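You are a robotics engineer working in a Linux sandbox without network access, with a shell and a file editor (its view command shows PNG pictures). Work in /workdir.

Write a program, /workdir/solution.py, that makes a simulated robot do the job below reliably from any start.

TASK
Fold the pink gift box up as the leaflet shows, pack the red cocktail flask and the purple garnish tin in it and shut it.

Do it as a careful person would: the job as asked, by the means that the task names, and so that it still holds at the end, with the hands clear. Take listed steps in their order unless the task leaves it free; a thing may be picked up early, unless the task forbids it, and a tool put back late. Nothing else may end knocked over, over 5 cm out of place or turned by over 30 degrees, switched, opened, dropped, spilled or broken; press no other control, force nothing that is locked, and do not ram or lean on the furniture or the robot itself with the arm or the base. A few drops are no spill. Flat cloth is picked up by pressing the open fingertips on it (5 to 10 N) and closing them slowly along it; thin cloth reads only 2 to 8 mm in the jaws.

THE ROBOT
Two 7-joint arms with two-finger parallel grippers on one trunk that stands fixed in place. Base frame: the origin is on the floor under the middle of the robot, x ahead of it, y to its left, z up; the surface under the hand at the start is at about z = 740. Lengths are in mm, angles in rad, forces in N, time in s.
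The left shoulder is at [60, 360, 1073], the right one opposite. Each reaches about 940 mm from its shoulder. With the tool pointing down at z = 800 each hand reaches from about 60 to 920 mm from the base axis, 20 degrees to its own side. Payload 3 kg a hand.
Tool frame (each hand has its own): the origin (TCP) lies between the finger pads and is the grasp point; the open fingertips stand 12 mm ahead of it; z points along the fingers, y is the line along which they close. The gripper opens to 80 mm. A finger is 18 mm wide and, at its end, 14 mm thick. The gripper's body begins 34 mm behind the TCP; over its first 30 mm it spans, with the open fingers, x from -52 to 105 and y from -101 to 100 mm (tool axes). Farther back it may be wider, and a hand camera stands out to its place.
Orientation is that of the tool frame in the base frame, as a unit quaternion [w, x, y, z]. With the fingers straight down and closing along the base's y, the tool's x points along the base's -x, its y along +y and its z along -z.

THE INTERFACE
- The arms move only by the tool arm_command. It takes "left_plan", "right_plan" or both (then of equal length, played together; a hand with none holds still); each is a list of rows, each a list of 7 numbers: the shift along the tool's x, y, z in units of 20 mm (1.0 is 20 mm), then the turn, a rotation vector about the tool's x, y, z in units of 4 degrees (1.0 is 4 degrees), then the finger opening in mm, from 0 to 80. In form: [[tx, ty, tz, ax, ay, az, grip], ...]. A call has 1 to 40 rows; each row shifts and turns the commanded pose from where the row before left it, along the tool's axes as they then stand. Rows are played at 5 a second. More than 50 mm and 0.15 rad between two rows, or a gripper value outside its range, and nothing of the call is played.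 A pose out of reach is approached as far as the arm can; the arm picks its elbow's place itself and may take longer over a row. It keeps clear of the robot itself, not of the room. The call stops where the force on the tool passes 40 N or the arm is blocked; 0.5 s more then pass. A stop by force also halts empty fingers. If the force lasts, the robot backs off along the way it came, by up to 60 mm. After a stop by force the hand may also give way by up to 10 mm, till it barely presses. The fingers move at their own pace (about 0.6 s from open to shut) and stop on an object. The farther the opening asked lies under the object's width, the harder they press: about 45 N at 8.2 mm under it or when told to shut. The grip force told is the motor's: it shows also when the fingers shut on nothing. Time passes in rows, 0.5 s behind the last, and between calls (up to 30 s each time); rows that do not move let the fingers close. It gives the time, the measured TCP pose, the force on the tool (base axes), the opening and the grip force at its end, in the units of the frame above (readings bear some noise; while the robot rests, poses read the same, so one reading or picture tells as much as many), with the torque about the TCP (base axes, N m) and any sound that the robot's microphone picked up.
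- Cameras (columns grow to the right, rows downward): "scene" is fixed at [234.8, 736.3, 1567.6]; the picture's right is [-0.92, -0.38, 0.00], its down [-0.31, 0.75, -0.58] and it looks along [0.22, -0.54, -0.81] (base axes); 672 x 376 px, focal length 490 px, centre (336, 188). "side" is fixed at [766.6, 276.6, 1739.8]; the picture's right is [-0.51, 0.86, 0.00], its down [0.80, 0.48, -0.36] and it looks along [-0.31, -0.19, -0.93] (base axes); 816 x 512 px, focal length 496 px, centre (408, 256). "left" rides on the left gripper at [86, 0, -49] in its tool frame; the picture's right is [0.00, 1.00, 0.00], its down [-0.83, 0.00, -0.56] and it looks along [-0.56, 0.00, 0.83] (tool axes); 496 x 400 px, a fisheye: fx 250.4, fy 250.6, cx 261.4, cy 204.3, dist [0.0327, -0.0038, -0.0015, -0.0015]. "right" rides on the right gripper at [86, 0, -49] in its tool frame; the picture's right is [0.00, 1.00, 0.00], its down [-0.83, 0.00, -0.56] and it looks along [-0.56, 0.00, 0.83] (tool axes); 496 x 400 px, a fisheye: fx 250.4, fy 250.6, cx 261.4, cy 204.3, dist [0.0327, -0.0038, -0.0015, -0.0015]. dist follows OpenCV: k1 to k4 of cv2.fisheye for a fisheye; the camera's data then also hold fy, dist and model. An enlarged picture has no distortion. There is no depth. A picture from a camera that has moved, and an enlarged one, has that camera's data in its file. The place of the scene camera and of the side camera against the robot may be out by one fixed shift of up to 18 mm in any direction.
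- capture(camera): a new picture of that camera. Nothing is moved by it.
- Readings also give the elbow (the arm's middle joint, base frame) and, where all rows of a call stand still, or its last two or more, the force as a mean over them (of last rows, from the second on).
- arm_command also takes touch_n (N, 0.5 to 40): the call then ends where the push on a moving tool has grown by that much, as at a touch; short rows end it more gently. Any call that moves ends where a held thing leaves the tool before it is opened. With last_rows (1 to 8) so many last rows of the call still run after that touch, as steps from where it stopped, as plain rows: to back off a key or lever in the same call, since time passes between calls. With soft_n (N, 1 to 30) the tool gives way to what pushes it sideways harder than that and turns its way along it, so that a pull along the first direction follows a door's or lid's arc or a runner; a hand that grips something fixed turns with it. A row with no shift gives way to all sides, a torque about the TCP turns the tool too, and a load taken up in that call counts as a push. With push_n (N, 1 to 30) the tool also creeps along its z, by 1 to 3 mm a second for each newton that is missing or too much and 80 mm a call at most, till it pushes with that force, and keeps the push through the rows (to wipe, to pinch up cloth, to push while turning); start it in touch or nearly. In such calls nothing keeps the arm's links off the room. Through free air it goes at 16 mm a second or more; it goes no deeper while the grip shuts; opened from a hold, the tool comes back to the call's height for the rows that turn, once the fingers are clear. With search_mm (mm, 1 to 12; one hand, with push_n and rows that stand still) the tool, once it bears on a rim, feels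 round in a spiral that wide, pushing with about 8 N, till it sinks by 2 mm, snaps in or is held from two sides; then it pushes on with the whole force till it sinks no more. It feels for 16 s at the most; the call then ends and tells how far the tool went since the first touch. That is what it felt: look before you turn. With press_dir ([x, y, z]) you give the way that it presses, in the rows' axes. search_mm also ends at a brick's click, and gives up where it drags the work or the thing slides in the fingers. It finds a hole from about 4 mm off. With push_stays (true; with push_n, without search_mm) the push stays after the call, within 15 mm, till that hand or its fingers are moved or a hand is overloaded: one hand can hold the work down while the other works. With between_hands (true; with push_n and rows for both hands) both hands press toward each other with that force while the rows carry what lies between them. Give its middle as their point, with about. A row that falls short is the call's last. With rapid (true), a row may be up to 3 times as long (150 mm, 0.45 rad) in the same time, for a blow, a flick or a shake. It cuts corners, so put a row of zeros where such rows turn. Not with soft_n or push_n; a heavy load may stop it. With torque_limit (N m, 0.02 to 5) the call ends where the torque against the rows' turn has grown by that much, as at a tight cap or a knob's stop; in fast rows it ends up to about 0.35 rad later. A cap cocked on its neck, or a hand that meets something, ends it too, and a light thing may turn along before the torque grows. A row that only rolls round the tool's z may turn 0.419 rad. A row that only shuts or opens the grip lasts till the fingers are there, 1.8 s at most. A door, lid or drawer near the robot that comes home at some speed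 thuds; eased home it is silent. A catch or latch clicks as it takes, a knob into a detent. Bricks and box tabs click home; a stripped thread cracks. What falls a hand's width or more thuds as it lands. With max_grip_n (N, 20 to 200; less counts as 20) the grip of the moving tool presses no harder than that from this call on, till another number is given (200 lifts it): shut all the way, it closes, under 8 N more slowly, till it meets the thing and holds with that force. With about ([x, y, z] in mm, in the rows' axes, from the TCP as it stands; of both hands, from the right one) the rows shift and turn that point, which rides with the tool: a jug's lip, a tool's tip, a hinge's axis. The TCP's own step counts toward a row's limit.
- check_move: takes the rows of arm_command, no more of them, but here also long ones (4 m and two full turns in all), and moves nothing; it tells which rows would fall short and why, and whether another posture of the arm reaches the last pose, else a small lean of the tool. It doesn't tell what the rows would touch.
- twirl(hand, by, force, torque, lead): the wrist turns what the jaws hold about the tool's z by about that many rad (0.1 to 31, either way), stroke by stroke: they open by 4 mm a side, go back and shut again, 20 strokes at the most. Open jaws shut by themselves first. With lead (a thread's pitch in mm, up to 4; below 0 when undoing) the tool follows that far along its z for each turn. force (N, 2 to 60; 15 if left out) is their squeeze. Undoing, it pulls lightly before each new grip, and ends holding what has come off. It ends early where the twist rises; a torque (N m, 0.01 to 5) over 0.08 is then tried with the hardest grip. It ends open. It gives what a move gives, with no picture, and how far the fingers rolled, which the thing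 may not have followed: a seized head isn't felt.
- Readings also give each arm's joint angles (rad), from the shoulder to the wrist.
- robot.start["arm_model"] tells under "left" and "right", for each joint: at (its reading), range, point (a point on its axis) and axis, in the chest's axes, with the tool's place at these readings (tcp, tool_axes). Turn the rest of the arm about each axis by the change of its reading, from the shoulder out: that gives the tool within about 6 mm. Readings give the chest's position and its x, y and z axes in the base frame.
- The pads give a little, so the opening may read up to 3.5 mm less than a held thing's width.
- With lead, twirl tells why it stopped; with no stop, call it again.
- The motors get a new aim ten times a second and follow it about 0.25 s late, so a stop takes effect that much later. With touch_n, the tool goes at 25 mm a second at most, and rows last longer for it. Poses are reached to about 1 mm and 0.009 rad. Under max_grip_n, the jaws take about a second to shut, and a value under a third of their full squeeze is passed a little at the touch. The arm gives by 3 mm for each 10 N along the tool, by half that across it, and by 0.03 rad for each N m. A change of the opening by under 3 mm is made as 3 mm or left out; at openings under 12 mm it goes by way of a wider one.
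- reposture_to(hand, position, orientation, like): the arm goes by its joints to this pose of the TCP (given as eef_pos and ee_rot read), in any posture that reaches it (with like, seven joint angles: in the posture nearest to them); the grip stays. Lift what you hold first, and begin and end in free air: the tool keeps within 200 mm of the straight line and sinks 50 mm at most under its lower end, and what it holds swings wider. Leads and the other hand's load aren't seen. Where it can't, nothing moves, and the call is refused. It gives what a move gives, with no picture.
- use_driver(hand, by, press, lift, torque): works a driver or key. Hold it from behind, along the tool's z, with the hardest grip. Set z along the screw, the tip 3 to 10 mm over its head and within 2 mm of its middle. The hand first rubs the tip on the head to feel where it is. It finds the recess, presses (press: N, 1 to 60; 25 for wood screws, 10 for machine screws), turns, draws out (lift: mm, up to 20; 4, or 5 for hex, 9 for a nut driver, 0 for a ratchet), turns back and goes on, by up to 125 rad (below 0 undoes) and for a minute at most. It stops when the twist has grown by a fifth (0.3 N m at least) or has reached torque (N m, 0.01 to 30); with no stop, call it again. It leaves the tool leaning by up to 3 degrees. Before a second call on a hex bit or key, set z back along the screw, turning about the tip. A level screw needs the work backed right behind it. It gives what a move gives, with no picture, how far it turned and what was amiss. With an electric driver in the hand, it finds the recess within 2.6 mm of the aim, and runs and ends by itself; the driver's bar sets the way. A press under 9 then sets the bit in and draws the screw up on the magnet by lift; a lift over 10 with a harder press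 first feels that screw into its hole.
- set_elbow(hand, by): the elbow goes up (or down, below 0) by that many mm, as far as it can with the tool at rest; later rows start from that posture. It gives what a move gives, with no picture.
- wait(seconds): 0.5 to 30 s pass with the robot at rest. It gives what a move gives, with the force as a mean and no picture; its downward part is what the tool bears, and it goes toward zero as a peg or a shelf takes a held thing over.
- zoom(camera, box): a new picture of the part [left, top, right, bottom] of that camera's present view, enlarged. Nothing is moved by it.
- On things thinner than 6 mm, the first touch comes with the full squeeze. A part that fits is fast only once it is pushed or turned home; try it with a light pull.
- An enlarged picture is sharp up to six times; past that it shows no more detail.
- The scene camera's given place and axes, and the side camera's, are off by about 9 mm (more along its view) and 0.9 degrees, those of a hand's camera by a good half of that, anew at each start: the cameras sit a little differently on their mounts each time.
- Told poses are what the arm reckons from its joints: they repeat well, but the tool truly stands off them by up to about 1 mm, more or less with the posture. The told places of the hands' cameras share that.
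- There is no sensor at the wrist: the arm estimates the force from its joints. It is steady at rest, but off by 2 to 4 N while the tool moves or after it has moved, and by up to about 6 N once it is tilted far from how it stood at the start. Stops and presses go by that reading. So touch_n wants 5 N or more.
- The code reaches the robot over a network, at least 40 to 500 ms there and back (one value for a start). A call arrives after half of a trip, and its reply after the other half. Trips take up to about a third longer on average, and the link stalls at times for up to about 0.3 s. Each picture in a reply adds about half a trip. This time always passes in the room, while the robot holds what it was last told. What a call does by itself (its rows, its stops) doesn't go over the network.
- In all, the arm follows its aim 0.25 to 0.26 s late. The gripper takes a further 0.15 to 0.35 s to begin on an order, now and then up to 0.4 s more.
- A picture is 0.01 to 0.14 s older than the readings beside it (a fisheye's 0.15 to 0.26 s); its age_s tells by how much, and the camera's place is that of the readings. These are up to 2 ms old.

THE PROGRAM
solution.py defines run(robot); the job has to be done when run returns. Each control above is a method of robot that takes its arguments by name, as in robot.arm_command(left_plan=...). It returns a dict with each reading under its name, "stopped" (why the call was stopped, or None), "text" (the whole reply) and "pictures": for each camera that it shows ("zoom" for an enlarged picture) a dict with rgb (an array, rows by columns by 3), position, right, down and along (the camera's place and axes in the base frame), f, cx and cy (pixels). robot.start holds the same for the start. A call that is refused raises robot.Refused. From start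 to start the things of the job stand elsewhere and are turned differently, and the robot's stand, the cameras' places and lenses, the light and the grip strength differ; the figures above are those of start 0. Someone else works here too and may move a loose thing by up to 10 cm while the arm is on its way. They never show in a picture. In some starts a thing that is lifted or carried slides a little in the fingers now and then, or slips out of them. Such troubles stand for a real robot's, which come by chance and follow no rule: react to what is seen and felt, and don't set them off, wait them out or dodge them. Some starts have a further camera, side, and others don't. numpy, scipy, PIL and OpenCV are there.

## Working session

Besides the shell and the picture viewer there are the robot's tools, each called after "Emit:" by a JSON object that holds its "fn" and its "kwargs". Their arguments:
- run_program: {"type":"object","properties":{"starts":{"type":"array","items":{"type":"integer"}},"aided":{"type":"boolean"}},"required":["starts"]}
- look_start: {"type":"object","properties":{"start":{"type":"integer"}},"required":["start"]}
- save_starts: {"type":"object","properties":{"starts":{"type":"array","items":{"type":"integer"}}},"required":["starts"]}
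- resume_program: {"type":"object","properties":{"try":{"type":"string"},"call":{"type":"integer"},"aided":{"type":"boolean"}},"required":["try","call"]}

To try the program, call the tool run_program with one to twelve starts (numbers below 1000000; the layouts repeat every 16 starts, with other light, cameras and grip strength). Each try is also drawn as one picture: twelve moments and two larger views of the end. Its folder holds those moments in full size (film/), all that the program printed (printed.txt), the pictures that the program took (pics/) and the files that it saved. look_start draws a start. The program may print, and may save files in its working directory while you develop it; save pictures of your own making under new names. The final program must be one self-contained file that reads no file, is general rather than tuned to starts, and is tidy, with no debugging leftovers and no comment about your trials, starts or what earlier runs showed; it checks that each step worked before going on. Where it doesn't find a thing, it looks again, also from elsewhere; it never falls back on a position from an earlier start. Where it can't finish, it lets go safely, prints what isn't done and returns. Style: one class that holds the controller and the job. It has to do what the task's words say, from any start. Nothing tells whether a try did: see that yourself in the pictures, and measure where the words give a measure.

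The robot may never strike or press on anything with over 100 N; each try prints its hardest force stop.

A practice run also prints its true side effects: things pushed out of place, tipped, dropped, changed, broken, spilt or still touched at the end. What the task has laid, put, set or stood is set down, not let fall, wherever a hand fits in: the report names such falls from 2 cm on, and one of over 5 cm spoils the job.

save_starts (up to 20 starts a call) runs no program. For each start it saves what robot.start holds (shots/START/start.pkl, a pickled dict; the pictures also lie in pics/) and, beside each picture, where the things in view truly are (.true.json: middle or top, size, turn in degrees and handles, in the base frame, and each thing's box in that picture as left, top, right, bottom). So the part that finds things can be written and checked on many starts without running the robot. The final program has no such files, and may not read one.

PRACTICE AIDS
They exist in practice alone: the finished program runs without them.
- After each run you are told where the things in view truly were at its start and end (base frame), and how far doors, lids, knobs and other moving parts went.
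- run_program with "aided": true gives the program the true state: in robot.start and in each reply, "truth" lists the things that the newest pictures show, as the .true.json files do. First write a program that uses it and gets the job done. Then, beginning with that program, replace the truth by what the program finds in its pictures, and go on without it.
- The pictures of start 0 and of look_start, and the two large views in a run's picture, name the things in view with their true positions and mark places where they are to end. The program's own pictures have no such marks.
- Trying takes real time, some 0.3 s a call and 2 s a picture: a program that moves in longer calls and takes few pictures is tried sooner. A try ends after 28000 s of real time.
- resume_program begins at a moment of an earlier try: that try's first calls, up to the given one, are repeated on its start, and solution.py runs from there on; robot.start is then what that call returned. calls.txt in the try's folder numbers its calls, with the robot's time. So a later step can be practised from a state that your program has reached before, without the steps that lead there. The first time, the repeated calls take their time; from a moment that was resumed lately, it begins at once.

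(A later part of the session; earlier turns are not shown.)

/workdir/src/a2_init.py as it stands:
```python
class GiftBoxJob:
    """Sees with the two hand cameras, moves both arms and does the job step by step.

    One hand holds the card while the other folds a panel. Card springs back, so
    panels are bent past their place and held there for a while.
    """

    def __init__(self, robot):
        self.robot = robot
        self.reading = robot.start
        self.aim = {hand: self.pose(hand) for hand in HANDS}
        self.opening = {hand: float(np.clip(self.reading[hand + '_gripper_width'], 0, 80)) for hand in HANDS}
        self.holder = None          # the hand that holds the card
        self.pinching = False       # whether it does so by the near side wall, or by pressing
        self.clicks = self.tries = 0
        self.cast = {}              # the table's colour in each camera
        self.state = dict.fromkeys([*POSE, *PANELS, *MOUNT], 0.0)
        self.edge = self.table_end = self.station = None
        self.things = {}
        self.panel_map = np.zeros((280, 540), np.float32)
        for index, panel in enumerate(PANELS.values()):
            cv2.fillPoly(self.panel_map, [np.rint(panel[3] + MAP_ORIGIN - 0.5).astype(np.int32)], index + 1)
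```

```bash
cd /workdir; cat src/d_hold.py
```

```text
    # ------------------------------------------------------------ holding and moving the box

    def press(self, hand, spot, azimuth, lean, opening, level=2.8):
        """Press the fingertips on the card with about 25 N and leave them there."""
        def above(height):
            return self.on_tips((*spot, level + height), azimuth, lean)
        self.approach(hand, above(70), opening)
        self.move(hand, [above(5.2)], rest=1)
        unloaded = self.force(hand)[2]
        self.move(hand, [above(-0.3)], step=1.4)
        self.holder, self.pinching = hand, False
        place, axes = self.aim[hand]
        homeward = np.array([*(SHOULDER[hand] - place[:2]), 0])
        downward = 0.28 * homeward / np.linalg.norm(homeward) - UP   # a loaded arm slides outward
        depth = 6.0
        for _ in range(3):
            self.move(hand, [(place + downward * depth, axes)], step=1.2, rest=1)
            missing = 25 - (self.force(hand)[2] - unloaded)
            if missing < 3:
                return
            depth += min(8, missing / 2)
        if missing > 12:
            raise RuntimeError('the fingers press on nothing')

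    def pinch_side(self, hand, u, azimuth, radius=47.0, lean=0.0):
        """Take the near side wall between the fingers; gives the angle at which the tool stands."""
        def goal(back):
            angle = min(self.state[self.side(1)], 90.0)
            tilt = max(angle, 56.0)     # any flatter, and the hand would meet the table
            axes = self.astride(u, azimuth, tilt, radius, lean)[1]
            return self.astride(u, azimuth, (2 * angle + tilt) / 3, radius, lean)[0] - axes[:, 2] * back, axes
        self.approach(hand, goal(60), 34, self.side(1))
        self.move(hand, [goal(35), goal(0)], rest=1)
        self.holder, self.pinching = hand, True
        if not 1.2 < self.grip(hand, 0) < 5:
            raise RuntimeError('the fingers missed the side wall')
        return np.clip(self.state[self.side(1)], 56, 90)

    def swing_side(self, hand, u, azimuth, first, last, radius=47.0, lean=0.0):
        """Turn the near side wall, held in the fingers, about its crease."""
        angles = np.linspace(first, last, int(abs(last - first) / 6) + 2)[1:]
        self.move(hand, [self.astride(u, azimuth, a, radius, lean) for a in angles], rest=1)
        self.state[self.side(1)] = last

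    def clamp(self, hand):
        """One hand holds the near side wall upright and down; the other is ready at its end."""
        if self.holder == hand and self.pinching:
            return
        self.release()
        self.look(OTHER[hand], self.side(1))
        u, azimuth, lean = (48, 0, 30) if hand == 'left' else (-50, 180, -20)
        tilt = self.pinch_side(hand, u, azimuth, 42, lean)
        self.swing_side(hand, u, azimuth, tilt, 90, 42, lean)
        self.swing_side(hand, u, azimuth, 90, 90, 38, lean)
        self.observe(OTHER[hand])

    def carry(self, hand, centre, goal, degrees, step=15.0):
        """Turn the held box about a point of it while that point goes to a goal."""
        start, way = self.aim[hand], []
        for share in np.linspace(0, 1, 9 + int(abs(degrees) / 8))[1:]:
            place, axes = self.swung(start, centre, UP, degrees * share)
            way.append((place + (goal - centre) * share, axes))
        if not self.feasible((hand, way)):
            raise RuntimeError('the box cannot be taken there')
        x, y, _ = goal + rot(UP, degrees) @ (self.at(0, 0, 0) - centre)
        self.move(hand, way, step=step, turn=0.07, rest=1)
        self.state.update(x=x, y=y, yaw=(self.state['yaw'] + degrees) % 360)

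    def square_up(self, shift=0.0):
        """Slide the box by its near side wall to the place where both arms can work on it."""
        def askew():
            return 180 - 90 * self.facing - self.state['yaw'] % 360
        goal = np.array([*self.station, TABLE]) + [0, shift, 0]
        for _ in range(3):
            if np.all(np.abs(goal - self.at(0, 0, 0)) < [11, 13, 1]) and abs(askew()) < 4:
                return
            self.release()
            angle = max(self.state[self.side(1)], 56)
            for hand, u, azimuth in [('left', 0, 0), ('right', -55, 180)][::1 if angle > 66 else -1]:
                self.park(OTHER[hand])
                pinch = self.astride(u, azimuth, angle, 47)
                place, axes = self.swung(pinch, self.at(0, 0, 0), UP, askew())
                way = next(self.routes(hand, self.astride(u, azimuth, angle, 107), 34))
                if self.feasible((hand, way + [pinch, (place + goal - self.at(0, 0, 0), axes)])):
                    break
            self.pinch_side(hand, u, azimuth)
            self.carry(hand, self.at(0, 0, 0), goal, askew())
            self.release()
            self.look(hand, self.side(1))
        raise RuntimeError('the box does not come to its place')

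    def turn_round(self):
        """Lift the blank by a side wall and turn it so that its lid lies to the right."""
        self.square_up()
        self.release()
        self.park('right')
        tilt = self.pinch_side('left', 60, 0)
        self.swing_side('left', 60, 0, tilt, tilt - 5)
        middle = self.at(60, 0, 0)
        clear = np.array([self.edge + 40, middle[1], TABLE + 35])    # of what stands farther back
        down = np.array([self.edge + 88, self.station[1] - 60, TABLE])
        stops = [middle, middle + UP * 35, clear, clear, down + UP * 35, down + UP]
        askew = 270 - self.state['yaw']
        for start, goal, degrees in zip(stops, stops[1:], (0, askew, 180, 0, 0)):
            self.carry('left', start, goal, degrees)
        self.release()
        self.look('left', self.side(1), self.side(-1))

    # ------------------------------------------------------------ folding

    def fold(self, hand, name, crease, out, along, azimuth, length, opening, top, seconds, spread=None):
        """Fold a panel of the held card up to the top angle and keep it there for some seconds.

        The crease is given by a point, the way out from it and the way along it.
        With spread, the fingers open wide and move that far back along the panel.
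        """
        crease, out, along = (self.axes @ [*vector, 0.0] for vector in (crease, out, along))
        level = self.tool((0, 0, 0), azimuth)[1]
        half = (opening + PAD_THICK) / 2
        corner = np.array([-PAD_HALF * np.sign(level[:, 0] @ out), half * np.sign(level[:, 1] @ along), TIP])

        def finger(which, distance, height, roll=0.0, lead=0.0):
            """Pose with a fingertip that far out; roll lifts finger 1, and lead puts it ahead."""
            axes = rot(np.cross(out, along), lead) @ rot(np.cross(along, UP), roll) @ level
            tip = self.at(0, 0, height) + crease + out * distance + along * half * which
            return tip - axes @ (corner * [1, which, 1]), axes

        def bent(angle):
            share = 0.0 if spread is None else ramp(angle, 55, 95)
            wider = (80 - opening) * share
            if angle >= 90:
                distance, height = (length - 10) * unit(angle) + CARD_HALF * unit(angle - 90) + [0, CREASE_Z]
            else:
                distance = length * unit(angle)[0] + CARD_HALF
                height = np.interp(angle, (49, 90), (0.62 * length, length - 10 + CREASE_Z))
            place, axes = finger(-1, distance, height)
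            return place - along * ((spread or 0) * share + wider / 2), axes, opening + wider

        angle = self.state[name]
        if angle < 20:
            self.prise(hand, finger, length, opening)
        else:
            distance, height = length * unit(angle)
            self.travel(hand, finger(-1, max(distance, 0) + 8, min(0.57 * length, height - 10)), opening)
        first = max(56, min(angle, top))
        self.move(hand, [bent(a) for a in np.linspace(first, top, int((top - first) / 6) + 2)], step=10, rest=1)
        self.dwell(seconds)
        place, axes, _ = bent(min(top, 90))
        place = place + out * (8 + length * max(0, unit(0.52 * top)[0]))
        self.move(hand, [bent(a) for a in np.arange(top, 95, -15)] + [(place, axes), (place + UP * 60, axes)], step=14)
        self.state[name] = 0.56 * top

    def prise(self, hand, finger, length, opening):
        """Lift the edge of a flat panel by friction with one finger and slip the other under it."""
        bite, lift, lead = 5.5 + self.tries, 7.0, 3.0
        outside = length + 5
        self.travel(hand, finger(1, outside, 6, -1, lead), opening)
        self.move(hand, [finger(1, outside, z, -1, lead) for z in (6, -2.5)], step=1.3)
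        floor = self.tip_height(hand)
        if floor < -1.3:        # the panel juts out over the table's edge
            x, y, _ = self.aim[hand][0]
            floor = -1.0 if max(self.edge - x, self.table_end - y) > 28 else 0.5 + 0.4 * self.tries
        self.move(hand, [finger(1, r, floor + 0.3, -1, lead) for r in np.linspace(outside, length - bite, 12)])
        roll = np.degrees(np.arcsin((lift - 1) / (opening + PAD_THICK)))
        inner = np.sqrt(length ** 2 - lift ** 2) - bite
        way = [finger(1, length - bite, floor + lift / 2, (roll - 1) / 2, lead),
               finger(1, inner, floor + lift, roll, lead), finger(1, inner, floor + lift, roll),
               finger(-1, inner, floor + 1.5, roll, -lead)]
        for angle in range(17, 50, 8):
            cos, sin = unit(angle)
            fade = (49 - angle) / 40
            way.append(finger(-1, (length - bite) * cos, min(0.62 * length, length * sin - lift + 1),
                              roll * fade, -lead * fade))
        self.move(hand, way)

    def first_holds(self):
        """Ways to hold the flat blank that leave its near side to the other hand, the best first."""
        for hold_u, hold_v, lean, work_u in ((-45, -25, -35, 30), (-30, -52, -35, 20), (-60, -25, -45, 20)):
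            for holder, sign in (('right', 1), ('left', -1)):
                hold = (hold_u * sign, hold_v), 90 - 90 * sign, lean * sign
                over, down = (self.on_tips((*hold[0], z), *hold[1:]) for z in (120, -5))
                work = [self.tool((work_u * sign, v, z), 90) for v, z in ((150, 130), (143, 0), (115, 28), (88, 38))]
                if self.feasible((holder, next(self.routes(holder, over, 80)) + [down]), (OTHER[holder], work)):
                    yield holder, hold, work_u * sign, sign

    def raise_near_side(self):
        self.release()
        self.park()
        choice = next(self.first_holds(), None)
        if not choice:
            raise RuntimeError('the blank is out of reach')
        holder, hold, u, sign = choice
        self.press(holder, *hold, 80)
        self.look(OTHER[holder])
        self.fold(OTHER[holder], self.side(1), (u, SIDE_V), (0, 1), (sign, 0), 90, WALL, 60, 84, 4)
        self.look(OTHER[holder], self.side(1))

    def raise_far_side(self):
        self.release()
        self.square_up()
        self.look('left')
        self.press('right', (-40, 50), 180, -20, 16)
        self.observe('left')
        self.fold('left', self.side(-1), (38, -SIDE_V), (0, -1), (-1, 0), 90, WALL, 40, 85, 2)
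        self.look('left', self.side(-1))

    def set_sides(self):
        """Bend both side walls far inward, so that they stay nearly upright."""
        self.release()
        self.square_up()
        self.look('left')
        tilt = self.pinch_side('right', -40, 180)
        self.swing_side('right', -40, 180, tilt, 127)
        self.dwell(8)
        self.swing_side('right', -40, 180, 127, 78)
        self.release()
        self.clamp('right')
        self.observe('left', self.side(-1))
        self.fold('left', self.side(-1), (45, -SIDE_V), (0, -1), (1, 0), 90, WALL, 0, 135, 8)
        self.look('left', self.side(-1))
        self.release()
        self.look('right', self.side(1))

    def fold_ear(self, name, su, sv):
        """Sweep an ear round into the box with the closed fingers."""
        hand = 'left' if su > 0 else 'right'
        if self.holder != OTHER[hand]:
            self.square_up()
            self.clamp(OTHER[hand])
        height = 23 if sv > 0 else 15
        cos, sin = unit(self.state[self.side(sv)])
        crease = np.array([EAR_U * su, sv * (SIDE_V + height * cos / sin), height])

        def behind(angle, gap=0.0):
            ahead, outward = (np.array([*(unit(a) * [su, -sv]), 0]) for a in (angle, angle - 90))
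            rest = (90 - angle) * (sv < 0)
            azimuth = 90 - su * (90 + rest)
            x, y, _ = np.abs(self.tool(crease, azimuth)[1].T @ self.axes @ outward)
            offset = CARD_HALF + gap + PAD_HALF * x + 19 * y
            return self.tool(crease + 40 * ahead + offset * outward, azimuth, 0, sv * max(0, rest) / 15)
        self.travel(hand, behind(0, 10 + (WALL + 1 - height) * max(0, cos)), 0)
        self.move(hand, [behind(a) for a in np.linspace(0, 142, 19)], turn=0.145, rest=1)
        self.dwell(7)
        self.move(hand, [behind(a) for a in np.linspace(142, 90, 5)] + [behind(90, 20)])
        self.state[name] = 82.0
        self.look(hand, name)

    def raise_front(self):
        """Tip the box, slip a finger under the front strip and stand the front wall up."""
        self.clamp('right')
        held = self.aim['right']
        tipped = [self.swung((held[0] + UP * 4, held[1]), self.at(-79, 0, 0), self.axes[:, 1], -angle)
                  for angle in np.linspace(0, 14, 5)]
        self.travel('left', self.along_u(225, 20, 42, 40))
        self.move('right', tipped, rest=1)
        self.move('left', [self.along_u(160, 20, 42, 40)], step=15, rest=1)
        self.move('right', tipped[::-1] + [held], rest=1)
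        arc = (25, 80, 42), (37, 78, 40), (50, 76, 34), (62, 74, 26), (75, 72, 16), (88, 72, 8), (94, 72, 6)
        self.move('left', [self.along_u(*(radius * unit(angle) + [END_U, CREASE_Z]), lean, 40)
                           for angle, radius, lean in arc], rest=1)
        self.dwell(5)
        self.move('left', [self.along_u(*pose, 40) for pose in ((100, 76, 6), (150, 85, 10), (190, 130, 20))])
        self.state['front'] = 50.0
        self.look('left', 'front')

    def roll_front(self):
        """Roll the inner wall over the front ears, squeeze it against the front wall and lock its tabs."""
        def rolled(rim, inner, radius, lean, gap=None):
            """The outer finger lies on the inner wall; given a gap, the other one closes in behind the front."""
            hinge = np.array([END_U, WALL + CREASE_Z]) + 6.8 * unit(90 + rim)
            normal, closing = unit(rim + inner), unit(-lean)
            point = hinge + radius * unit(90 + rim + inner) + CARD_HALF * normal
            point += PAD_THICK * closing * (normal @ closing > 0.1)
            opening = 55.0 if gap is None else float(([83 + gap, 55] - point) @ closing)
            return *self.along_u(*point, lean, -opening / 2), opening

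        def squeeze(pose, step=6):
            """The wall gives way between the fingers, which the robot takes for a loss of grip."""
            for _ in range(4):
                try:
                    return self.move('left', [pose], step=step, rest=3)
                except RuntimeError as stop:
                    if 'left the tool' not in str(stop):
                        raise
        self.clamp('right')
        if self.state['rim'] < 10:
            way = [self.along_u(u, z, 20, -27.5 - PAD_THICK) for u, z in ((178, 60), (150, 66), (120, 74), (95, 75))]
            self.travel('left', way[0], 55)
            self.move('left', way[1:] + [rolled(0, 0, 14, 20)], step=12)
            self.move('left', [rolled(*fold, 20) for fold in ((15, 8, 14), (30, 10, 15), (45, 10, 19))], step=3, rest=1)
            self.move('left', [rolled(*fold, 20) for fold in ((58, 12, 28), (72, 12, 26), (85, 15, 32))], step=5, rest=1)
        else:       # the strip is bent already and has sprung back
            way = [self.along_u(u, z, lean, 40) for u, z, lean in ((150, 36, 32), (112, 38, 30), (85, 42, 22))]
            self.travel('left', way[0])
            self.move('left', way[1:], step=8, rest=1)
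        self.state.update(rim=55.0, inner=55.0)
        for fold in ((92, 23, 38, 16, 3), (92, 38, 41, 12, 1), (92, 53, 42, 7, 0)):
            squeeze(rolled(*fold))
        self.release()
        self.travel('right', self.viewpoint('right'))
        for firmness in (2, 5, 8):      # leaning inward, the fingers lift the tabs as they drag over the base
            for fold in ((95, 62, 45, -16, 0), (70, 110, 46, -16, -firmness), (70, 110, 43, -6, -firmness),
                         (70, 110, 42, 0, -2)):
                squeeze(rolled(*fold))
            if self.width('left') < 12:
                squeeze(self.along_u(78.1, 1, 0, 0), 2)     # the palm presses the tabs into their slots
            if self.clicks:
                break
        self.grip('left', 40)
        self.rise('left', 100)
        if self.clicks:
            walls = ['front', 'rim', 'inner'] + [part(kind, sv) for kind in ('side', 'front ear') for sv in (1, -1)]
            self.state.update(dict.fromkeys(walls, 90.0))
        self.look('left', 'front')

    def crease_wing(self, sv):
        """Bend a wing of the lid so far that it stays upright."""
        name = part('wing', sv)
        self.release()
        self.square_up()
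        self.look('right', end=True)
        self.press('left', (-178, -45 * sv), 180, 35, 0)
        self.observe('right')
        self.fold('right', name, (-226, sv * WING_V), (0, sv), (1, 0), 90, WING, 24, 158, 16, 26)
        self.release()
        self.look('right', part('wing', 1), part('wing', -1), end=True)

    def crease_flap(self):
        self.release()
        self.look('right', end=True)
        self.press('left', (-178, 0), 180, 35, 60)
        self.observe('right')
        self.fold('right', 'flap', (FLAP_U, 0), (-1, 0), (0, 1), 180, FLAP, 50, 90, 3)
        self.release()
        self.look('right', 'flap', end=True)

    def raise_back(self):
        """Take the flap between the fingers and, with the lid kept taut, swing the back wall upright."""
        def holding(angle, lean, taut=0.0, radius=24.0):
            crease = np.array([-END_U, CREASE_Z]) + (WALL + LID + taut) * unit(180 - angle)
            return self.along_u(*(crease + radius * unit(90 - lean)), lean, 0)
        self.square_up()
        self.clamp('left')
        start = self.state['back']
        lean = max(-20, start + self.state['flap'] - 90)
        self.travel('right', holding(start, lean, radius=64), 60)
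        self.move('right', [holding(start, lean)], step=15, rest=1)
        if not 1.2 < self.grip('right', 0) < 5:
            raise RuntimeError('the fingers missed the flap')
        self.move('right', [holding(start, lean, 4)] + [holding(*pose, 4) for pose in np.linspace(
            (start, lean), (93, 22), 14)[1:]], step=13, rest=1)
        self.dwell(6)
        self.move('right', [holding(*pose, 1) for pose in np.linspace((93, 22), (42, 0), 8)], step=25, rest=1)
        self.state['back'] = 42.0
        self.let_go('right', 50, 45, 10)
        self.look('right', 'back', 'flap')

    # ------------------------------------------------------------ shutting

    def on_lid(self, slope, rear=None, lean=25.0):
        """Pose with one finger on the lid at this slope and, if given, the other one at u = rear."""
        closing, normal = unit(lean), unit(90 + slope)
        hinge = np.array([-81.0, WALL + CREASE_Z]) + CARD_HALF * normal
        if rear is None:
            point = hinge + 138 * unit(slope) - (80 + PAD_THICK) * closing
        else:
            point = rear, hinge[1] + max(-(rear - hinge[0] + span * closing[0]) * normal[0] / normal[1]
                                         - span * closing[1] for span in (80, 80 + PAD_THICK))
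        return self.along_u(*point, -lean, -40)

    def lower_lid(self):
        """Bring the lid over and down, wings inside, until its flap is just above the front wall."""
        def behind(back, opening=0.0):
            slope = 180 - back - self.state['lid']
            lean = np.interp(slope, (112, 138), (-25, -50))     # so that the flap stays clear of the palm
            hinge = np.array([-END_U, CREASE_Z]) + WALL * unit(180 - back)
            if slope > 100:
                point = hinge + (LID + CARD_HALF) * unit(slope) - 14 * unit(79 - lean)
            else:
                point = hinge + 138 * unit(slope) + CARD_HALF * unit(90 + slope)
            return *self.along_u(*point, lean, opening / 2 + PAD_THICK), opening
        self.square_up()
        self.clamp('left')
        start, slope = self.state['back'] - 7, 90 - self.state['lid']
        place, axes, _ = behind(start)
        self.travel('right', (place - self.axes[:, 0] * 15, axes), 0, lowest=280)
        self.move('right', [behind(a) for a in np.linspace(start, 78, 7)], step=15)
        self.move('right', [behind(81 + 3 * k, 20 + 20 * k) for k in range(4)], step=8, rest=1)
        self.move('right', [self.on_lid(a) for a in (80, 68) if a < slope], step=10, rest=1)
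        place, axes = self.pose('left')[0], self.aim['left'][1]
        self.move('left', [(place, axes)])
        self.grip('left', 30)
        self.holder = None
        self.move('left', [(place - axes[:, 2] * 35, axes), (*self.tool((220, 20, 130), 0, 25), 80)])
        self.move('right', [self.on_lid(a, -89) for a in (55, 50, 45, 38, 30, 24) if a < slope], step=8, rest=1)
        self.move('right', [self.on_lid(20, rear, 27.5) for rear in (-89, -82.9)], step=4, rest=1)
        self.state.update(back=90.0, lid=69.0)

    def shut_lid(self):
        """Lower the lid while one finger steers its flap in behind the front wall."""
        def tip_at(u, z):
            return self.tool((u, 0, z), 0, 25, spot=(-PAD_HALF, 0, TIP))

        def on_flap(angle, radius, gap=0.0):
            crease = np.array([-END_U, WALL + CREASE_Z]) + LID * unit(20)
            return tip_at(*(crease + radius * unit(20 - angle) + (CARD_HALF + gap) * unit(110 - angle)))
        self.lower_lid()
        self.observe('left', 'flap')
        self.aim['left'] = self.pose('left')
        self.move('left', [(*on_flap(35, 34, 25), 0), on_flap(40, 34, 4)], step=15)
        self.move('left', [on_flap(*pose) for pose in ((60, 36), (75, 35), (88, 34), (100, 33))], step=5, rest=1)
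        for slope, u, z in ((16, 69, 72), (12, 70, 68), (9, 71, 66)):
            self.play({'right': [self.on_lid(slope, -82.9, slope + 7.5)], 'left': [tip_at(u, z)]},
                      step=4, turn=0.03, rest=1)
        self.move('left', [self.tool((100, 0, 80), 0, 25), self.tool((160, 0, 120), 0, 25)], step=12)
        self.move('right', [self.on_lid(a, -82.9, a + 7.5) for a in (5, 2, 0.5)], step=3, turn=0.02, rest=1)
        self.dwell(8)
        place, axes = self.aim['right']
        self.move('right', [(place + self.axes @ shift, axes) for shift in ((-5, 0, 10), (-20, 0, 100))], step=8)
        self.state.update(back=89.0, lid=91.0, flap=88.0)
        self.look('right', 'back', 'lid')
```

```bash
cd /workdir; cat src/e_job.py; cat dev/devlog.py; cat src/build.sh
```

```text
    # ------------------------------------------------------------ the flask and the tin

    @staticmethod
    def footprint(name, middle, heading):
        """Points that cover the flask or the tin as seen from above."""
        width, length = THINGS[name]
        grid = np.stack(np.meshgrid(np.linspace(-0.5, 0.5, 11) * length, np.linspace(-0.5, 0.5, 7) * width), -1)
        points = grid.reshape(-1, 2)
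        if name == 'flask':
            points = np.vstack([points, [length / 2 + CAP / 2, 0], [length / 2 + CAP, 0]])
        else:
            points = points * np.minimum(1, width / 2 / (np.linalg.norm(points, axis=1, keepdims=True) + 1e-9))
        return middle + points @ rot(UP, heading)[:2, :2].T

    def room(self, name, points):
        """How far points are from the other thing."""
        others = [self.footprint(other, *found) for other, found in self.things.items() if other != name]
        return cdist(points, np.vstack(others)).min()

    def hand_fits(self, name, place, axes):
        """Whether an open hand can come down to this pose past the box and the other thing."""
        tips = [(place + axes @ [0, sign * 45, TIP])[:2] for sign in (1, -1)]
        x, y, z = ((self.outline(self.state) - place) @ axes).T
        body = (np.abs(x) < 40) & (np.abs(y) < 106) & (z < -30)
        camera = (x > -58) & (x < 110) & (np.abs(y) < 45) & (z < -30)
        fingers = (np.abs(x) < 12) & (np.abs(y) < 56) & (z < TIP)
        return self.room(name, tips) > 10 and not np.any(body | camera | fingers)

    def inside(self, name, middle, heading):
        """Whether a thing that lies there is within the walls of the box."""
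        local = (self.footprint(name, middle, heading) - self.at(0, 0, 0)[:2]) @ self.axes[:2, :2]
        return bool(np.all(np.abs(local) < 80))

    def leeway(self, name, middle, heading):
        """How far a thing that lies there is from where the box is to be slid and folded."""
        points = self.footprint(name, middle, heading)
        placed = {**self.state, **dict(zip(POSE, [*self.station, 90]))}
        hull = cv2.convexHull(self.outline({**placed, **dict.fromkeys(PANELS, 0.0)})[:, :2].astype(np.float32))
        beside = -max(cv2.pointPolygonTest(hull, point, True) for point in points.tolist())
        lid = self.outline(placed)
        beside = cdist([middle], lid[lid[:, 2] > TABLE + 60, :2]).min(initial=beside + 84) - 84   # the hand needs room
        poses = np.linspace([self.state[key] for key in POSE], [*self.station, 180 - 90 * self.facing], 10)[1:]
        swept = np.vstack([self.outline({**self.state, **dict(zip(POSE, pose))})[:, :2] for pose in poses])
        return beside if cdist(points, swept).min() > 6 else min(beside, 0)

    def grasp(self, hand, name, leans, height):
        """A pose in which a hand reaches a thing with its fingertips at this height, or None."""
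        middle, heading = self.things[name]
        away = (middle - SHOULDER[hand]) / np.linalg.norm(middle - SHOULDER[hand])
        headings = (heading, heading + 180) if name == 'flask' else range(0, 360, 15)
        for lean in leans:
            liked, slant, poses = away if lean else unit(200), unit(lean)[1], []
            for camera in sorted(headings, key=lambda h: -unit(h) @ liked):
                axes = rot(UP, camera) @ rot((0, 1, 0), -lean) @ upright(0)
                place = [*(middle + 6 * slant * unit(camera)), TABLE + height + PAD_HALF * slant] - axes[:, 2] * TIP
                if (not lean or unit(camera) @ away > 0.5) and self.hand_fits(name, place, axes):
                    poses.append((place, axes))
            for place, axes in poses[:4]:
                if self.feasible((hand, next(self.routes(hand, (place + [*(4 * away), 0], axes), 76)))):
                    return place, axes
        return None

    def pick(self, hand, name, leans, height):
        """Take a thing up off the table, looking again on the way down; gives the pose it was taken in."""
        for _ in range(4):
            pose = self.grasp(hand, name, leans, height)
            if pose is None:
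                raise RuntimeError(f'the {name} is out of reach')
            self.travel(hand, (pose[0] + UP * 100, pose[1]), 76)
            if self.find(name, hand) > 12:
                continue
            place, axes = self.grasp(hand, name, leans, height) or pose
            if Rotation.from_matrix(axes.T @ pose[1]).magnitude() > 0.6:
                continue
            self.move(hand, [(place + UP * 100, axes), (place + UP * 30, axes)], step=25, rest=1)
            self.move(hand, [(place, axes)], step=5, touch_n=12)
            if abs(self.grip(hand, 40) - THINGS[name][0]) > 5:
                self.let_go(hand, 76)
                raise RuntimeError(f'the fingers missed the {name}')
            self.move(hand, [(place + UP * 15, axes)], step=8)
            return place, axes
        raise RuntimeError(f'the {name} does not stay in one place')

    def put(self, hand, pose, opening):
        """Lower the held thing until it stands, and let it go."""
        place, axes = pose
        self.move(hand, [(np.array([*place[:2], self.aim[hand][0][2]]), axes)])
        try:
            self.move(hand, [(place + UP * 4, axes)], step=5, touch_n=10)
        except RuntimeError:
            if self.aim[hand][0][2] > place[2] + 12:
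                raise
        else:
            self.move(hand, [(place - UP * 0.5, axes)], step=1.5, rest=1)
        self.grip(hand, opening)
        self.rise(hand, 70)

    def lay_down(self, hand, place, axes):
        """Carry the held thing, low over the table, to a pose and leave it there."""
        self.travel(hand, (place + UP * 15, axes), 40, lowest=55, margin=45)
        self.put(hand, (place, axes), 76)

    def bring(self, hand, name, source, deliver):
        """Deliver the held thing; if that fails with the thing still in hand, put it back."""
        try:
            deliver()
        except RuntimeError:
            if self.opening[hand] < THINGS[name][0] and self.width(hand) > 44:
                self.lay_down(hand, *source)
            raise

    def free_spot(self, hand, name):
        """The nearest place on the bare table where a thing is out of the way and in easy reach."""
        middle, heading = self.things[name]
        wood = np.max([self.plan_view(view, 'wood') for view in next(self.overviews())], 0)
        bare = cv2.erode((wood > 0.5).astype(np.uint8), np.ones((5, 5), np.uint8))
        own, corner = self.footprint(name, middle, heading), np.array([self.edge, self.table_end])
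        reach = max(REACH, np.linalg.norm(middle - SHOULDER[hand]))
        spots = [np.array([x, y]) for x in np.arange(corner[0], 900, 10) for y in np.arange(corner[1], 200, 10)]
        for spare in (8, 0):
            for spot in sorted(spots, key=lambda p: np.linalg.norm(p - middle)):
                points = own + spot - middle
                if (np.linalg.norm(spot - SHOULDER['right']) < REACH - 2 * spare
                        and np.linalg.norm(spot - SHOULDER[hand]) < reach and np.all(points > corner + 12 + spare)):
                    rows, columns = ((points - np.array(AREA)[:, 0]) / CELL).round().astype(int).T
                    vacant = (bare[rows, columns] > 0) | (cdist(points, own).min(1) < 35)
                    if (vacant.all() and self.room(name, points) > 20 + spare
                            and self.leeway(name, spot, heading) > 30 + spare):
                        return spot
        raise RuntimeError(f'there is no room for the {name}')

    def mover(self, name):
        """The hand that can get at a thing, if either can."""
        self.park()
        return next((hand for hand in HANDS[::-1] if self.grasp(hand, name, LEANS, 3)), None)

    def set_aside(self, name):
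        """Move a thing over the table to a better place."""
        hand = self.mover(name)
        if hand is None:
            raise RuntimeError(f'the {name} is out of reach')
        spot = self.free_spot(hand, name)
        place, axes = source = self.pick(hand, name, LEANS, 3)
        goal = place + [*(spot - self.things[name][0]), 0]
        self.bring(hand, name, source, lambda: self.lay_down(hand, goal, axes))
        self.rise(hand, 30)
        self.find(name, hand)
        self.park('left')

    def slot(self, name, sign):
        """Where a thing goes in the box, and the hand's azimuth; sign tells which end the cap is at."""
        if name == 'flask':
            return (20, -sign * CAP / 2), 90
        grid = [(u, v) for u in range(-40, 41, 10) for v in range(-40, 41, 10)]
        for spot in sorted(grid, key=lambda p: np.hypot(p[0] + 40, p[1])):
            middle = self.at(*spot, 0)[:2]
            flask = self.footprint('flask', *self.things['flask'])
            for azimuth in (15, 90):
                across = unit(azimuth + 90) * (59 + PAD_THICK) / 2
                tips = np.array([spot + across, spot - across])
                clear = cdist([self.at(*tip, 0)[:2] for tip in tips], flask).min() > 12
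                if clear and np.abs(tips).max() < 62 and cdist([middle], flask).min() > 29:
                    return spot, azimuth
        raise RuntimeError('there is no room for the tin in the box')

    def pack(self, name):
        """Lay a thing in the open box."""
        self.release()
        if self.tries:
            self.find(name)
        if self.inside(name, *self.things[name]):
            return
        if not self.grasp('right', name, (0,), 8.7):
            if not self.mover(name):
                self.square_up(shift=110)
            self.set_aside(name)
        self.square_up()
        self.look('left')
        source = self.pick('right', name, (0,), 8.7)     # held high, so that the hand stays above the walls
        spot, azimuth = self.slot(name, np.sign(unit(self.things[name][1]) @ source[1][:2, 0]))

        def deliver():
            self.travel('right', self.tool((*spot, 85), azimuth), 40, lowest=55, margin=45)
            if self.observe('left') > 25:
                raise RuntimeError('the box has been moved')
            self.put('right', self.tool((*spot, 11.5), azimuth), 59)
        self.bring('right', name, source, deliver)
        self.move('right', [(*self.tool((*spot, 130), azimuth), 80)], rest=2)
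        self.find(name)

    # ------------------------------------------------------------ the job

    def calibration_views(self):
        """Pictures of the flat blank by both hands, from several heights and sides."""
        over = {}
        for hand, u in zip(HANDS, sorted((60 * self.facing, -230 * self.facing), reverse=True)):
            out = self.at(u, 0, 0)[:2] - [30, 0] - SHOULDER[hand]
            over[hand] = np.array([*(SHOULDER[hand] + out * min(1, 730 / np.linalg.norm(out))), TABLE])
        for heading, height in ((180, 230), (255, 150), (180, 100), (105, 150)):
            self.play({hand: [(over[hand] + UP * height, upright(heading), 80.0)] for hand in HANDS}, rest=2)
            yield from (self.capture(hand) for hand in HANDS)

    def survey(self):
        """Find the blank and the table, and learn from the blank how the cameras sit on the hands."""
        self.state.update(dict.fromkeys(MOUNT, 0.0))
        loose = {'x': 20.0, 'y': 20.0, 'yaw': 5.0, **MOUNT}
        for wide in self.overviews():
            rough = self.search_table(wide, self.state)
            if self.refine(wide, rough, loose, (20, 14, 9, 5, 3))[3] > 0.7:
                break
        else:
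            raise RuntimeError('the blank is not to be seen')
        self.state = rough
        views = list(self.calibration_views())
        state = self.refine(views, rough, loose, (20, 14, 9, 5, 3, 3))[0]
        if any(self.refine([view], state, {'x': 0.1}, (3,))[3] < 0.75 for view in views):
            raise RuntimeError('the pictures of the blank do not agree')
        self.state = state
        self.edge, self.table_end = self.find_table(wide + views[:4])
        self.things = {name: found for name in THINGS if (found := self.find_thing(wide + views[:4], name))}

    def choose_station(self):
        """Choose where to fold the box: by the table's edge, in reach and, if it can be, clear of the things."""
        x = self.edge + 91
        farthest = min(np.sqrt(REACH ** 2 - (x + 45) ** 2) - 285, np.sqrt(REACH ** 2 - (x - 50) ** 2) - 390)
        roomy = 0.3 * x + 15        # farther left, the left forearm would be in the right hand's way
        places = [np.array([x, min(y, farthest)]) for y in roomy + np.arange(0, 31, 10)]
        for self.station in places + places[:1]:
            if not self.hindering():
                break

    def hindering(self, margin=32.0):
        """The things that are in the way, the worst first."""
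        leeway = {name: self.leeway(name, *self.things[name]) for name in THINGS}
        return sorted((name for name in THINGS if leeway[name] < margin), key=leeway.get)

    def make_room(self):
        """Look where the things lie now, and move those that are in the way."""
        self.release()
        self.park()
        for name in THINGS:
            self.find(name)
        for name in self.hindering(27):
            self.set_aside(name)

    def stand_clear(self):
        """Take both hands off the work, the holding one last."""
        for hand in sorted(HANDS, key=lambda name: name == self.holder):
            try:
                if hand == self.holder:
                    self.release()
                elif self.aim[hand][0][2] < TABLE + 120 or self.opening[hand] == 0:
                    self.let_go(hand, back=20)
            except RuntimeError as trouble:
                print(f'The {hand} hand does not come free: {trouble}')
        self.park()

    def step(self, what, action, done=None, panels=()):
        """Do something until the pictures show that it is done; after trouble, start from a fresh look."""
        for self.tries in range(4):
            try:
                if done is None or not done():
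                    action()
                if done is None or done():
                    return
                print(f'{what}: not done yet')
            except RuntimeError as trouble:
                print(f'{what}: {trouble}')
                self.stand_clear()
                if self.station is not None:
                    self.find_box(self.side(1), *panels)
        raise RuntimeError(f'could not {what}')

    def fold_step(self, what, action, least, *panels):
        """A step that is done once these panels stand at that angle or more."""
        self.step(what, action, lambda: all(self.state[name] >= least for name in panels), panels)

    def prepare(self):
        self.step('survey the table', self.survey)
        for name in set(THINGS) - set(self.things):
            self.find(name)
        self.choose_station()
        if self.hindering():
            self.step('make room', self.make_room)

    def fold_sides(self):
        self.fold_step('raise the near side', self.raise_near_side, 32, self.side(1))
        self.fold_step('raise the far side', self.raise_far_side, 32, self.side(-1))
        self.fold_step('set the sides upright', self.set_sides, 66, self.side(1), self.side(-1))
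        self.step('turn the blank round', self.turn_round, lambda: self.facing > 0)

    def fold_ears(self):
        for su, kind in ((1, 'front ear'), (-1, 'back ear')):
            for sv in (-1, 1):
                name = part(kind, sv)
                self.fold_step(f'fold in a {kind}', lambda: self.fold_ear(name, su, sv), 66, name)

    def fold_front(self):
        self.fold_step('raise the front wall', self.raise_front, 30, 'front')
        self.clicks = 0
        self.step('lock the front wall', self.roll_front, lambda: self.clicks and self.state['front'] > 80, ('front',))

    def fold_back(self):
        self.step('make room', self.make_room)
        for sv in (1, -1, 1):
            self.fold_step('crease a wing', lambda: self.crease_wing(sv), 85, part('wing', sv))
        self.fold_step('crease the flap', self.crease_flap, 35, 'flap')
        self.fold_step('raise the back wall', self.raise_back, 32, 'back')

    def pack_things(self):
        for name in THINGS:
            self.step(f'pack the {name}', lambda: self.pack(name), lambda: self.inside(name, *self.things[name]))

    def shut_box(self):
        self.step('shut the lid', self.shut_lid, lambda: self.state['back'] + self.state['lid'] > 173,
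                  ('back', 'lid', 'flap'))

    def run(self):
        stages = [('finding the things', self.prepare), ('the sides', self.fold_sides),
                  ('the ears', self.fold_ears), ('the front wall', self.fold_front),
                  ('the back wall and the lid', self.fold_back), ('packing', self.pack_things),
                  ('shutting the box', self.shut_box)]
        try:
            while stages:
                stages[0][1]()
                stages.pop(0)
            print('The box is folded, packed and shut.')
        except RuntimeError as trouble:
            print(f'Stopped: {trouble}. Not done: {", ".join(what for what, _ in stages)}.')
        try:
            self.stand_clear()
        except RuntimeError as trouble:
            print(f'The hands stay where they are: {trouble}')


def run(robot):
    GiftBoxJob(robot).run()


# ---------------------------------------------------------------- development wrapper
import pickle, base64, traceback, time
np.set_printoptions(precision=1, suppress=True, linewidth=220)
def print(*a):
    with open('log.txt','a') as f: f.write(' '.join(str(x) for x in a)+'\n')
TN={'front':'front wall','rim':'wall top','inner':'inner wall','back':'back wall','lid':'lid','flap':'lid flap'}
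for _s,_w in ((1,'right'),(-1,'left')):
    TN.update({part('side',_s):f'{_w} side',part('wing',_s):f'{_w} lid wing',part('front ear',_s):f'{_w} front ear',part('back ear',_s):f'{_w} back ear'})
PIV={'pink gift box':((0,0),[]),'left side':((0,-76.5),[]),'right side':((0,76.5),[]),'front wall':((81.5,0),[]),'back wall':((-81.5,0),[]),
 'lid':((-134.5,0),['back wall']),'lid flap':((-287.5,0),['back wall','lid']),'wall top':((134.5,0),['front wall']),'inner wall':((141.3,0),['front wall','wall top'])}
SNAP=None; FROM=0; UPTO=99; TRACE=False
KEEP=('aim','opening','holder','pinching','clicks','cast','state','edge','table_end','station','things')
def short(n): return ''.join(w[0] for w in n.rstrip('+-').split())+(n[-1] if n[-1] in '+-' else n[1])
class Dev(GiftBoxJob):
    def __init__(s,robot):
        s.n=0; s.T={}; s.fresh=set(); s.looks=[]; s.snaps={}; s.pics={}; s.stage=0; s.rec=[]
        super().__init__(robot)
        if SNAP:
            d=pickle.loads(base64.b64decode(SNAP)); s.n=d.pop('n'); s.__dict__.update(d)
    def call(s,control,**k):
        s.n+=1; r=super().call(control,**k); t=r.get('truth')
        if t:
            if isinstance(t,dict): t=t['things']
            t={x['name'].replace('pink gift box ',''):x for x in t}; s.T.update(t); s.fresh=set(t)
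        if control=='check_move':
            s.why=[v for q,v in r.items() if 'short' in q]
            if s.why: print('     check',str(s.why)[:170])
        elif control!='capture':
            s.rec.append(dict(n=s.n,control=control,who='/'.join(f.name for f in traceback.extract_stack() if f.name not in ('call','play','move','<lambda>','step','fold_step','run','_f','<module>'))[-60:],hands=[h for h in HANDS if h+'_plan' in k or k.get('hand')==h],r={q:v for q,v in r.items() if q not in ('pictures','truth','text')},aim=dict(s.aim),state=dict(s.state),truth=s.true_state(),ttext=s.true_text(),things={q:s.T[q] for q in s.fresh if 'flask' in q or 'tin' in q}))
            for l in r['text'].split('\n'):
                if not l.startswith(('clock','left_','right_','chest','left joints','right joints','stops so far','hardest')): print(f'  NOTE #{s.n} {traceback.extract_stack()[-4].name}/{traceback.extract_stack()[-5].name}:',l[:200])
            if TRACE and s.station is not None:
                B=s.axes.T; print(f'      #{s.n}',*[f"{h[0]}{B@(s.pose(h)[0]-s.at(0,0,0))} F{B@s.force(h)} g{s.width(h):.1f}" for h in HANDS if h+'_plan' in k],s.true_text())
        return r
    def capture(s,hand):
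        v=super().capture(hand); v['n']=s.n; return v
    def true_state(s):
        if 'pink gift box' not in s.T: return None
        A=[];Q=[]; b=s.T['pink gift box']
        for n,(p,par) in PIV.items():
            if n in s.fresh and all(q in s.fresh and abs(s.T[q]['now'])<3 for q in par): A.append(p); Q.append(s.T[n].get('pivot',s.T[n]['centre'])[:2])
        if len(A)<3: c,yaw=b['centre'][:2],b['yaw']-90
        else:
            A,Q=np.array(A,float),np.array(Q,float); a,q=A-A.mean(0),Q-Q.mean(0)
            yaw=np.degrees(np.arctan2((a[:,0]*q[:,1]-a[:,1]*q[:,0]).sum(),(a*q).sum())); c=Q.mean(0)-rot(UP,yaw)[:2,:2]@A.mean(0)
        return {'x':c[0],'y':c[1],'yaw':yaw%360,**{n:s.T[t]['now'] for n,t in TN.items() if t in s.fresh}}
    def true_text(s):
        t=s.true_state()
        return '' if not t else f"T({t['x']:.0f},{t['y']:.0f},{t['yaw']:.0f}) "+' '.join(f'{short(n)}{t[n]:.0f}' for n in TN if abs(t.get(n,0))>3)
    def refine(s,*a,**k):
        r=super().refine(*a,**k); s.q=r[2:]; return r
    def fit(s,views,state,panels=()):
        r=super().fit(views,state,panels); t=s.true_state(); st=traceback.extract_stack()
        who=[f.name for f in st if f.name not in ('fit','observe','look','approach')][-1]
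        s.looks.append(dict(n=[(v['n'],v['hand']) for v in views],prior=dict(state),panels=panels,result=r,truth=t,cast=dict(s.cast),who=who))
        o=f"[{s.reading['clock']:.0f}] #{s.n} {who} {views[0]['hand'][0]} n{s.q[0]} {s.q[1]:.2f}"
        if r is None: o+=' FAILED '+s.true_text()
        else:
            o+=f" ({r['x']:.0f},{r['y']:.0f},{r['yaw']:.0f})"
            if t: o+=f" e{np.array([r['x']-t['x'],r['y']-t['y'],(r['yaw']-t['yaw']+180)%360-180])}"
            o+=' '+' '.join(f"{short(n)}{r[n]:.0f}"+(f"/{t[n]:.0f}" if t and n in t else '') for n in TN if n in panels or (t and n in t and abs(t[n]-r[n])>6))
        print(o); return r
    def find_thing(s,views,name):
        r=super().find_thing(views,name); t=s.T.get({'flask':'red cocktail flask','tin':'purple garnish tin'}[name])
        print(f"[{s.reading['clock']:.0f}] #{s.n} {name}",r and (r[0]+(9.5*unit(r[1]) if name=='flask' else 0),round(r[1])),t and (t['centre'],t['yaw']+90,t['tilt'])); return r
    def step(s,what,action,done=None,panels=()):
        if done is None or not done():
            s.snaps[s.n]=(s.stage,what,pickle.dumps({'n':s.n,**{k:getattr(s,k) for k in KEEP}})); print(f'== #{s.n} {what}'); s.save()
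        return super().step(what,action,done,panels)
    def choose_station(s):
        super().choose_station(); t=s.true_state(); r=s.state
        print('edge',s.edge,s.table_end,'station',s.station,'pose',np.array([r[k] for k in POSE]),t and np.array([r[k]-t[k] for k in POSE]),'mount',np.array([r[k] for k in MOUNT]))
    def save(s): pickle.dump((s.looks,s.snaps,s.rec),open('dev.pkl','wb'))
for _i,_n in enumerate(('prepare','fold_sides','fold_ears','fold_front','fold_back','pack_things','shut_box')):
    def _f(s,_i=_i,_n=_n):
        if FROM<=_i<=UPTO: s.stage=_i; getattr(GiftBoxJob,_n)(s)
    setattr(Dev,_n,_f)
def run(robot):
    d=Dev(robot)
    try: d.run()
    except Exception: print(traceback.format_exc())
    print('END',d.reading['clock'],d.true_text()); d.save()
#!/bin/bash
# build.sh [dev files...]
cd /workdir; cat src/a_head.py src/a2_init.py src/b_see.py src/b2_things.py src/c_move.py src/d_hold.py src/e_job.py "$@" > solution.py
python3 -m pyflakes solution.py 2>/dev/null; python3 -c "compile(open('solution.py').read(),'s','exec')" && wc -l solution.py
```

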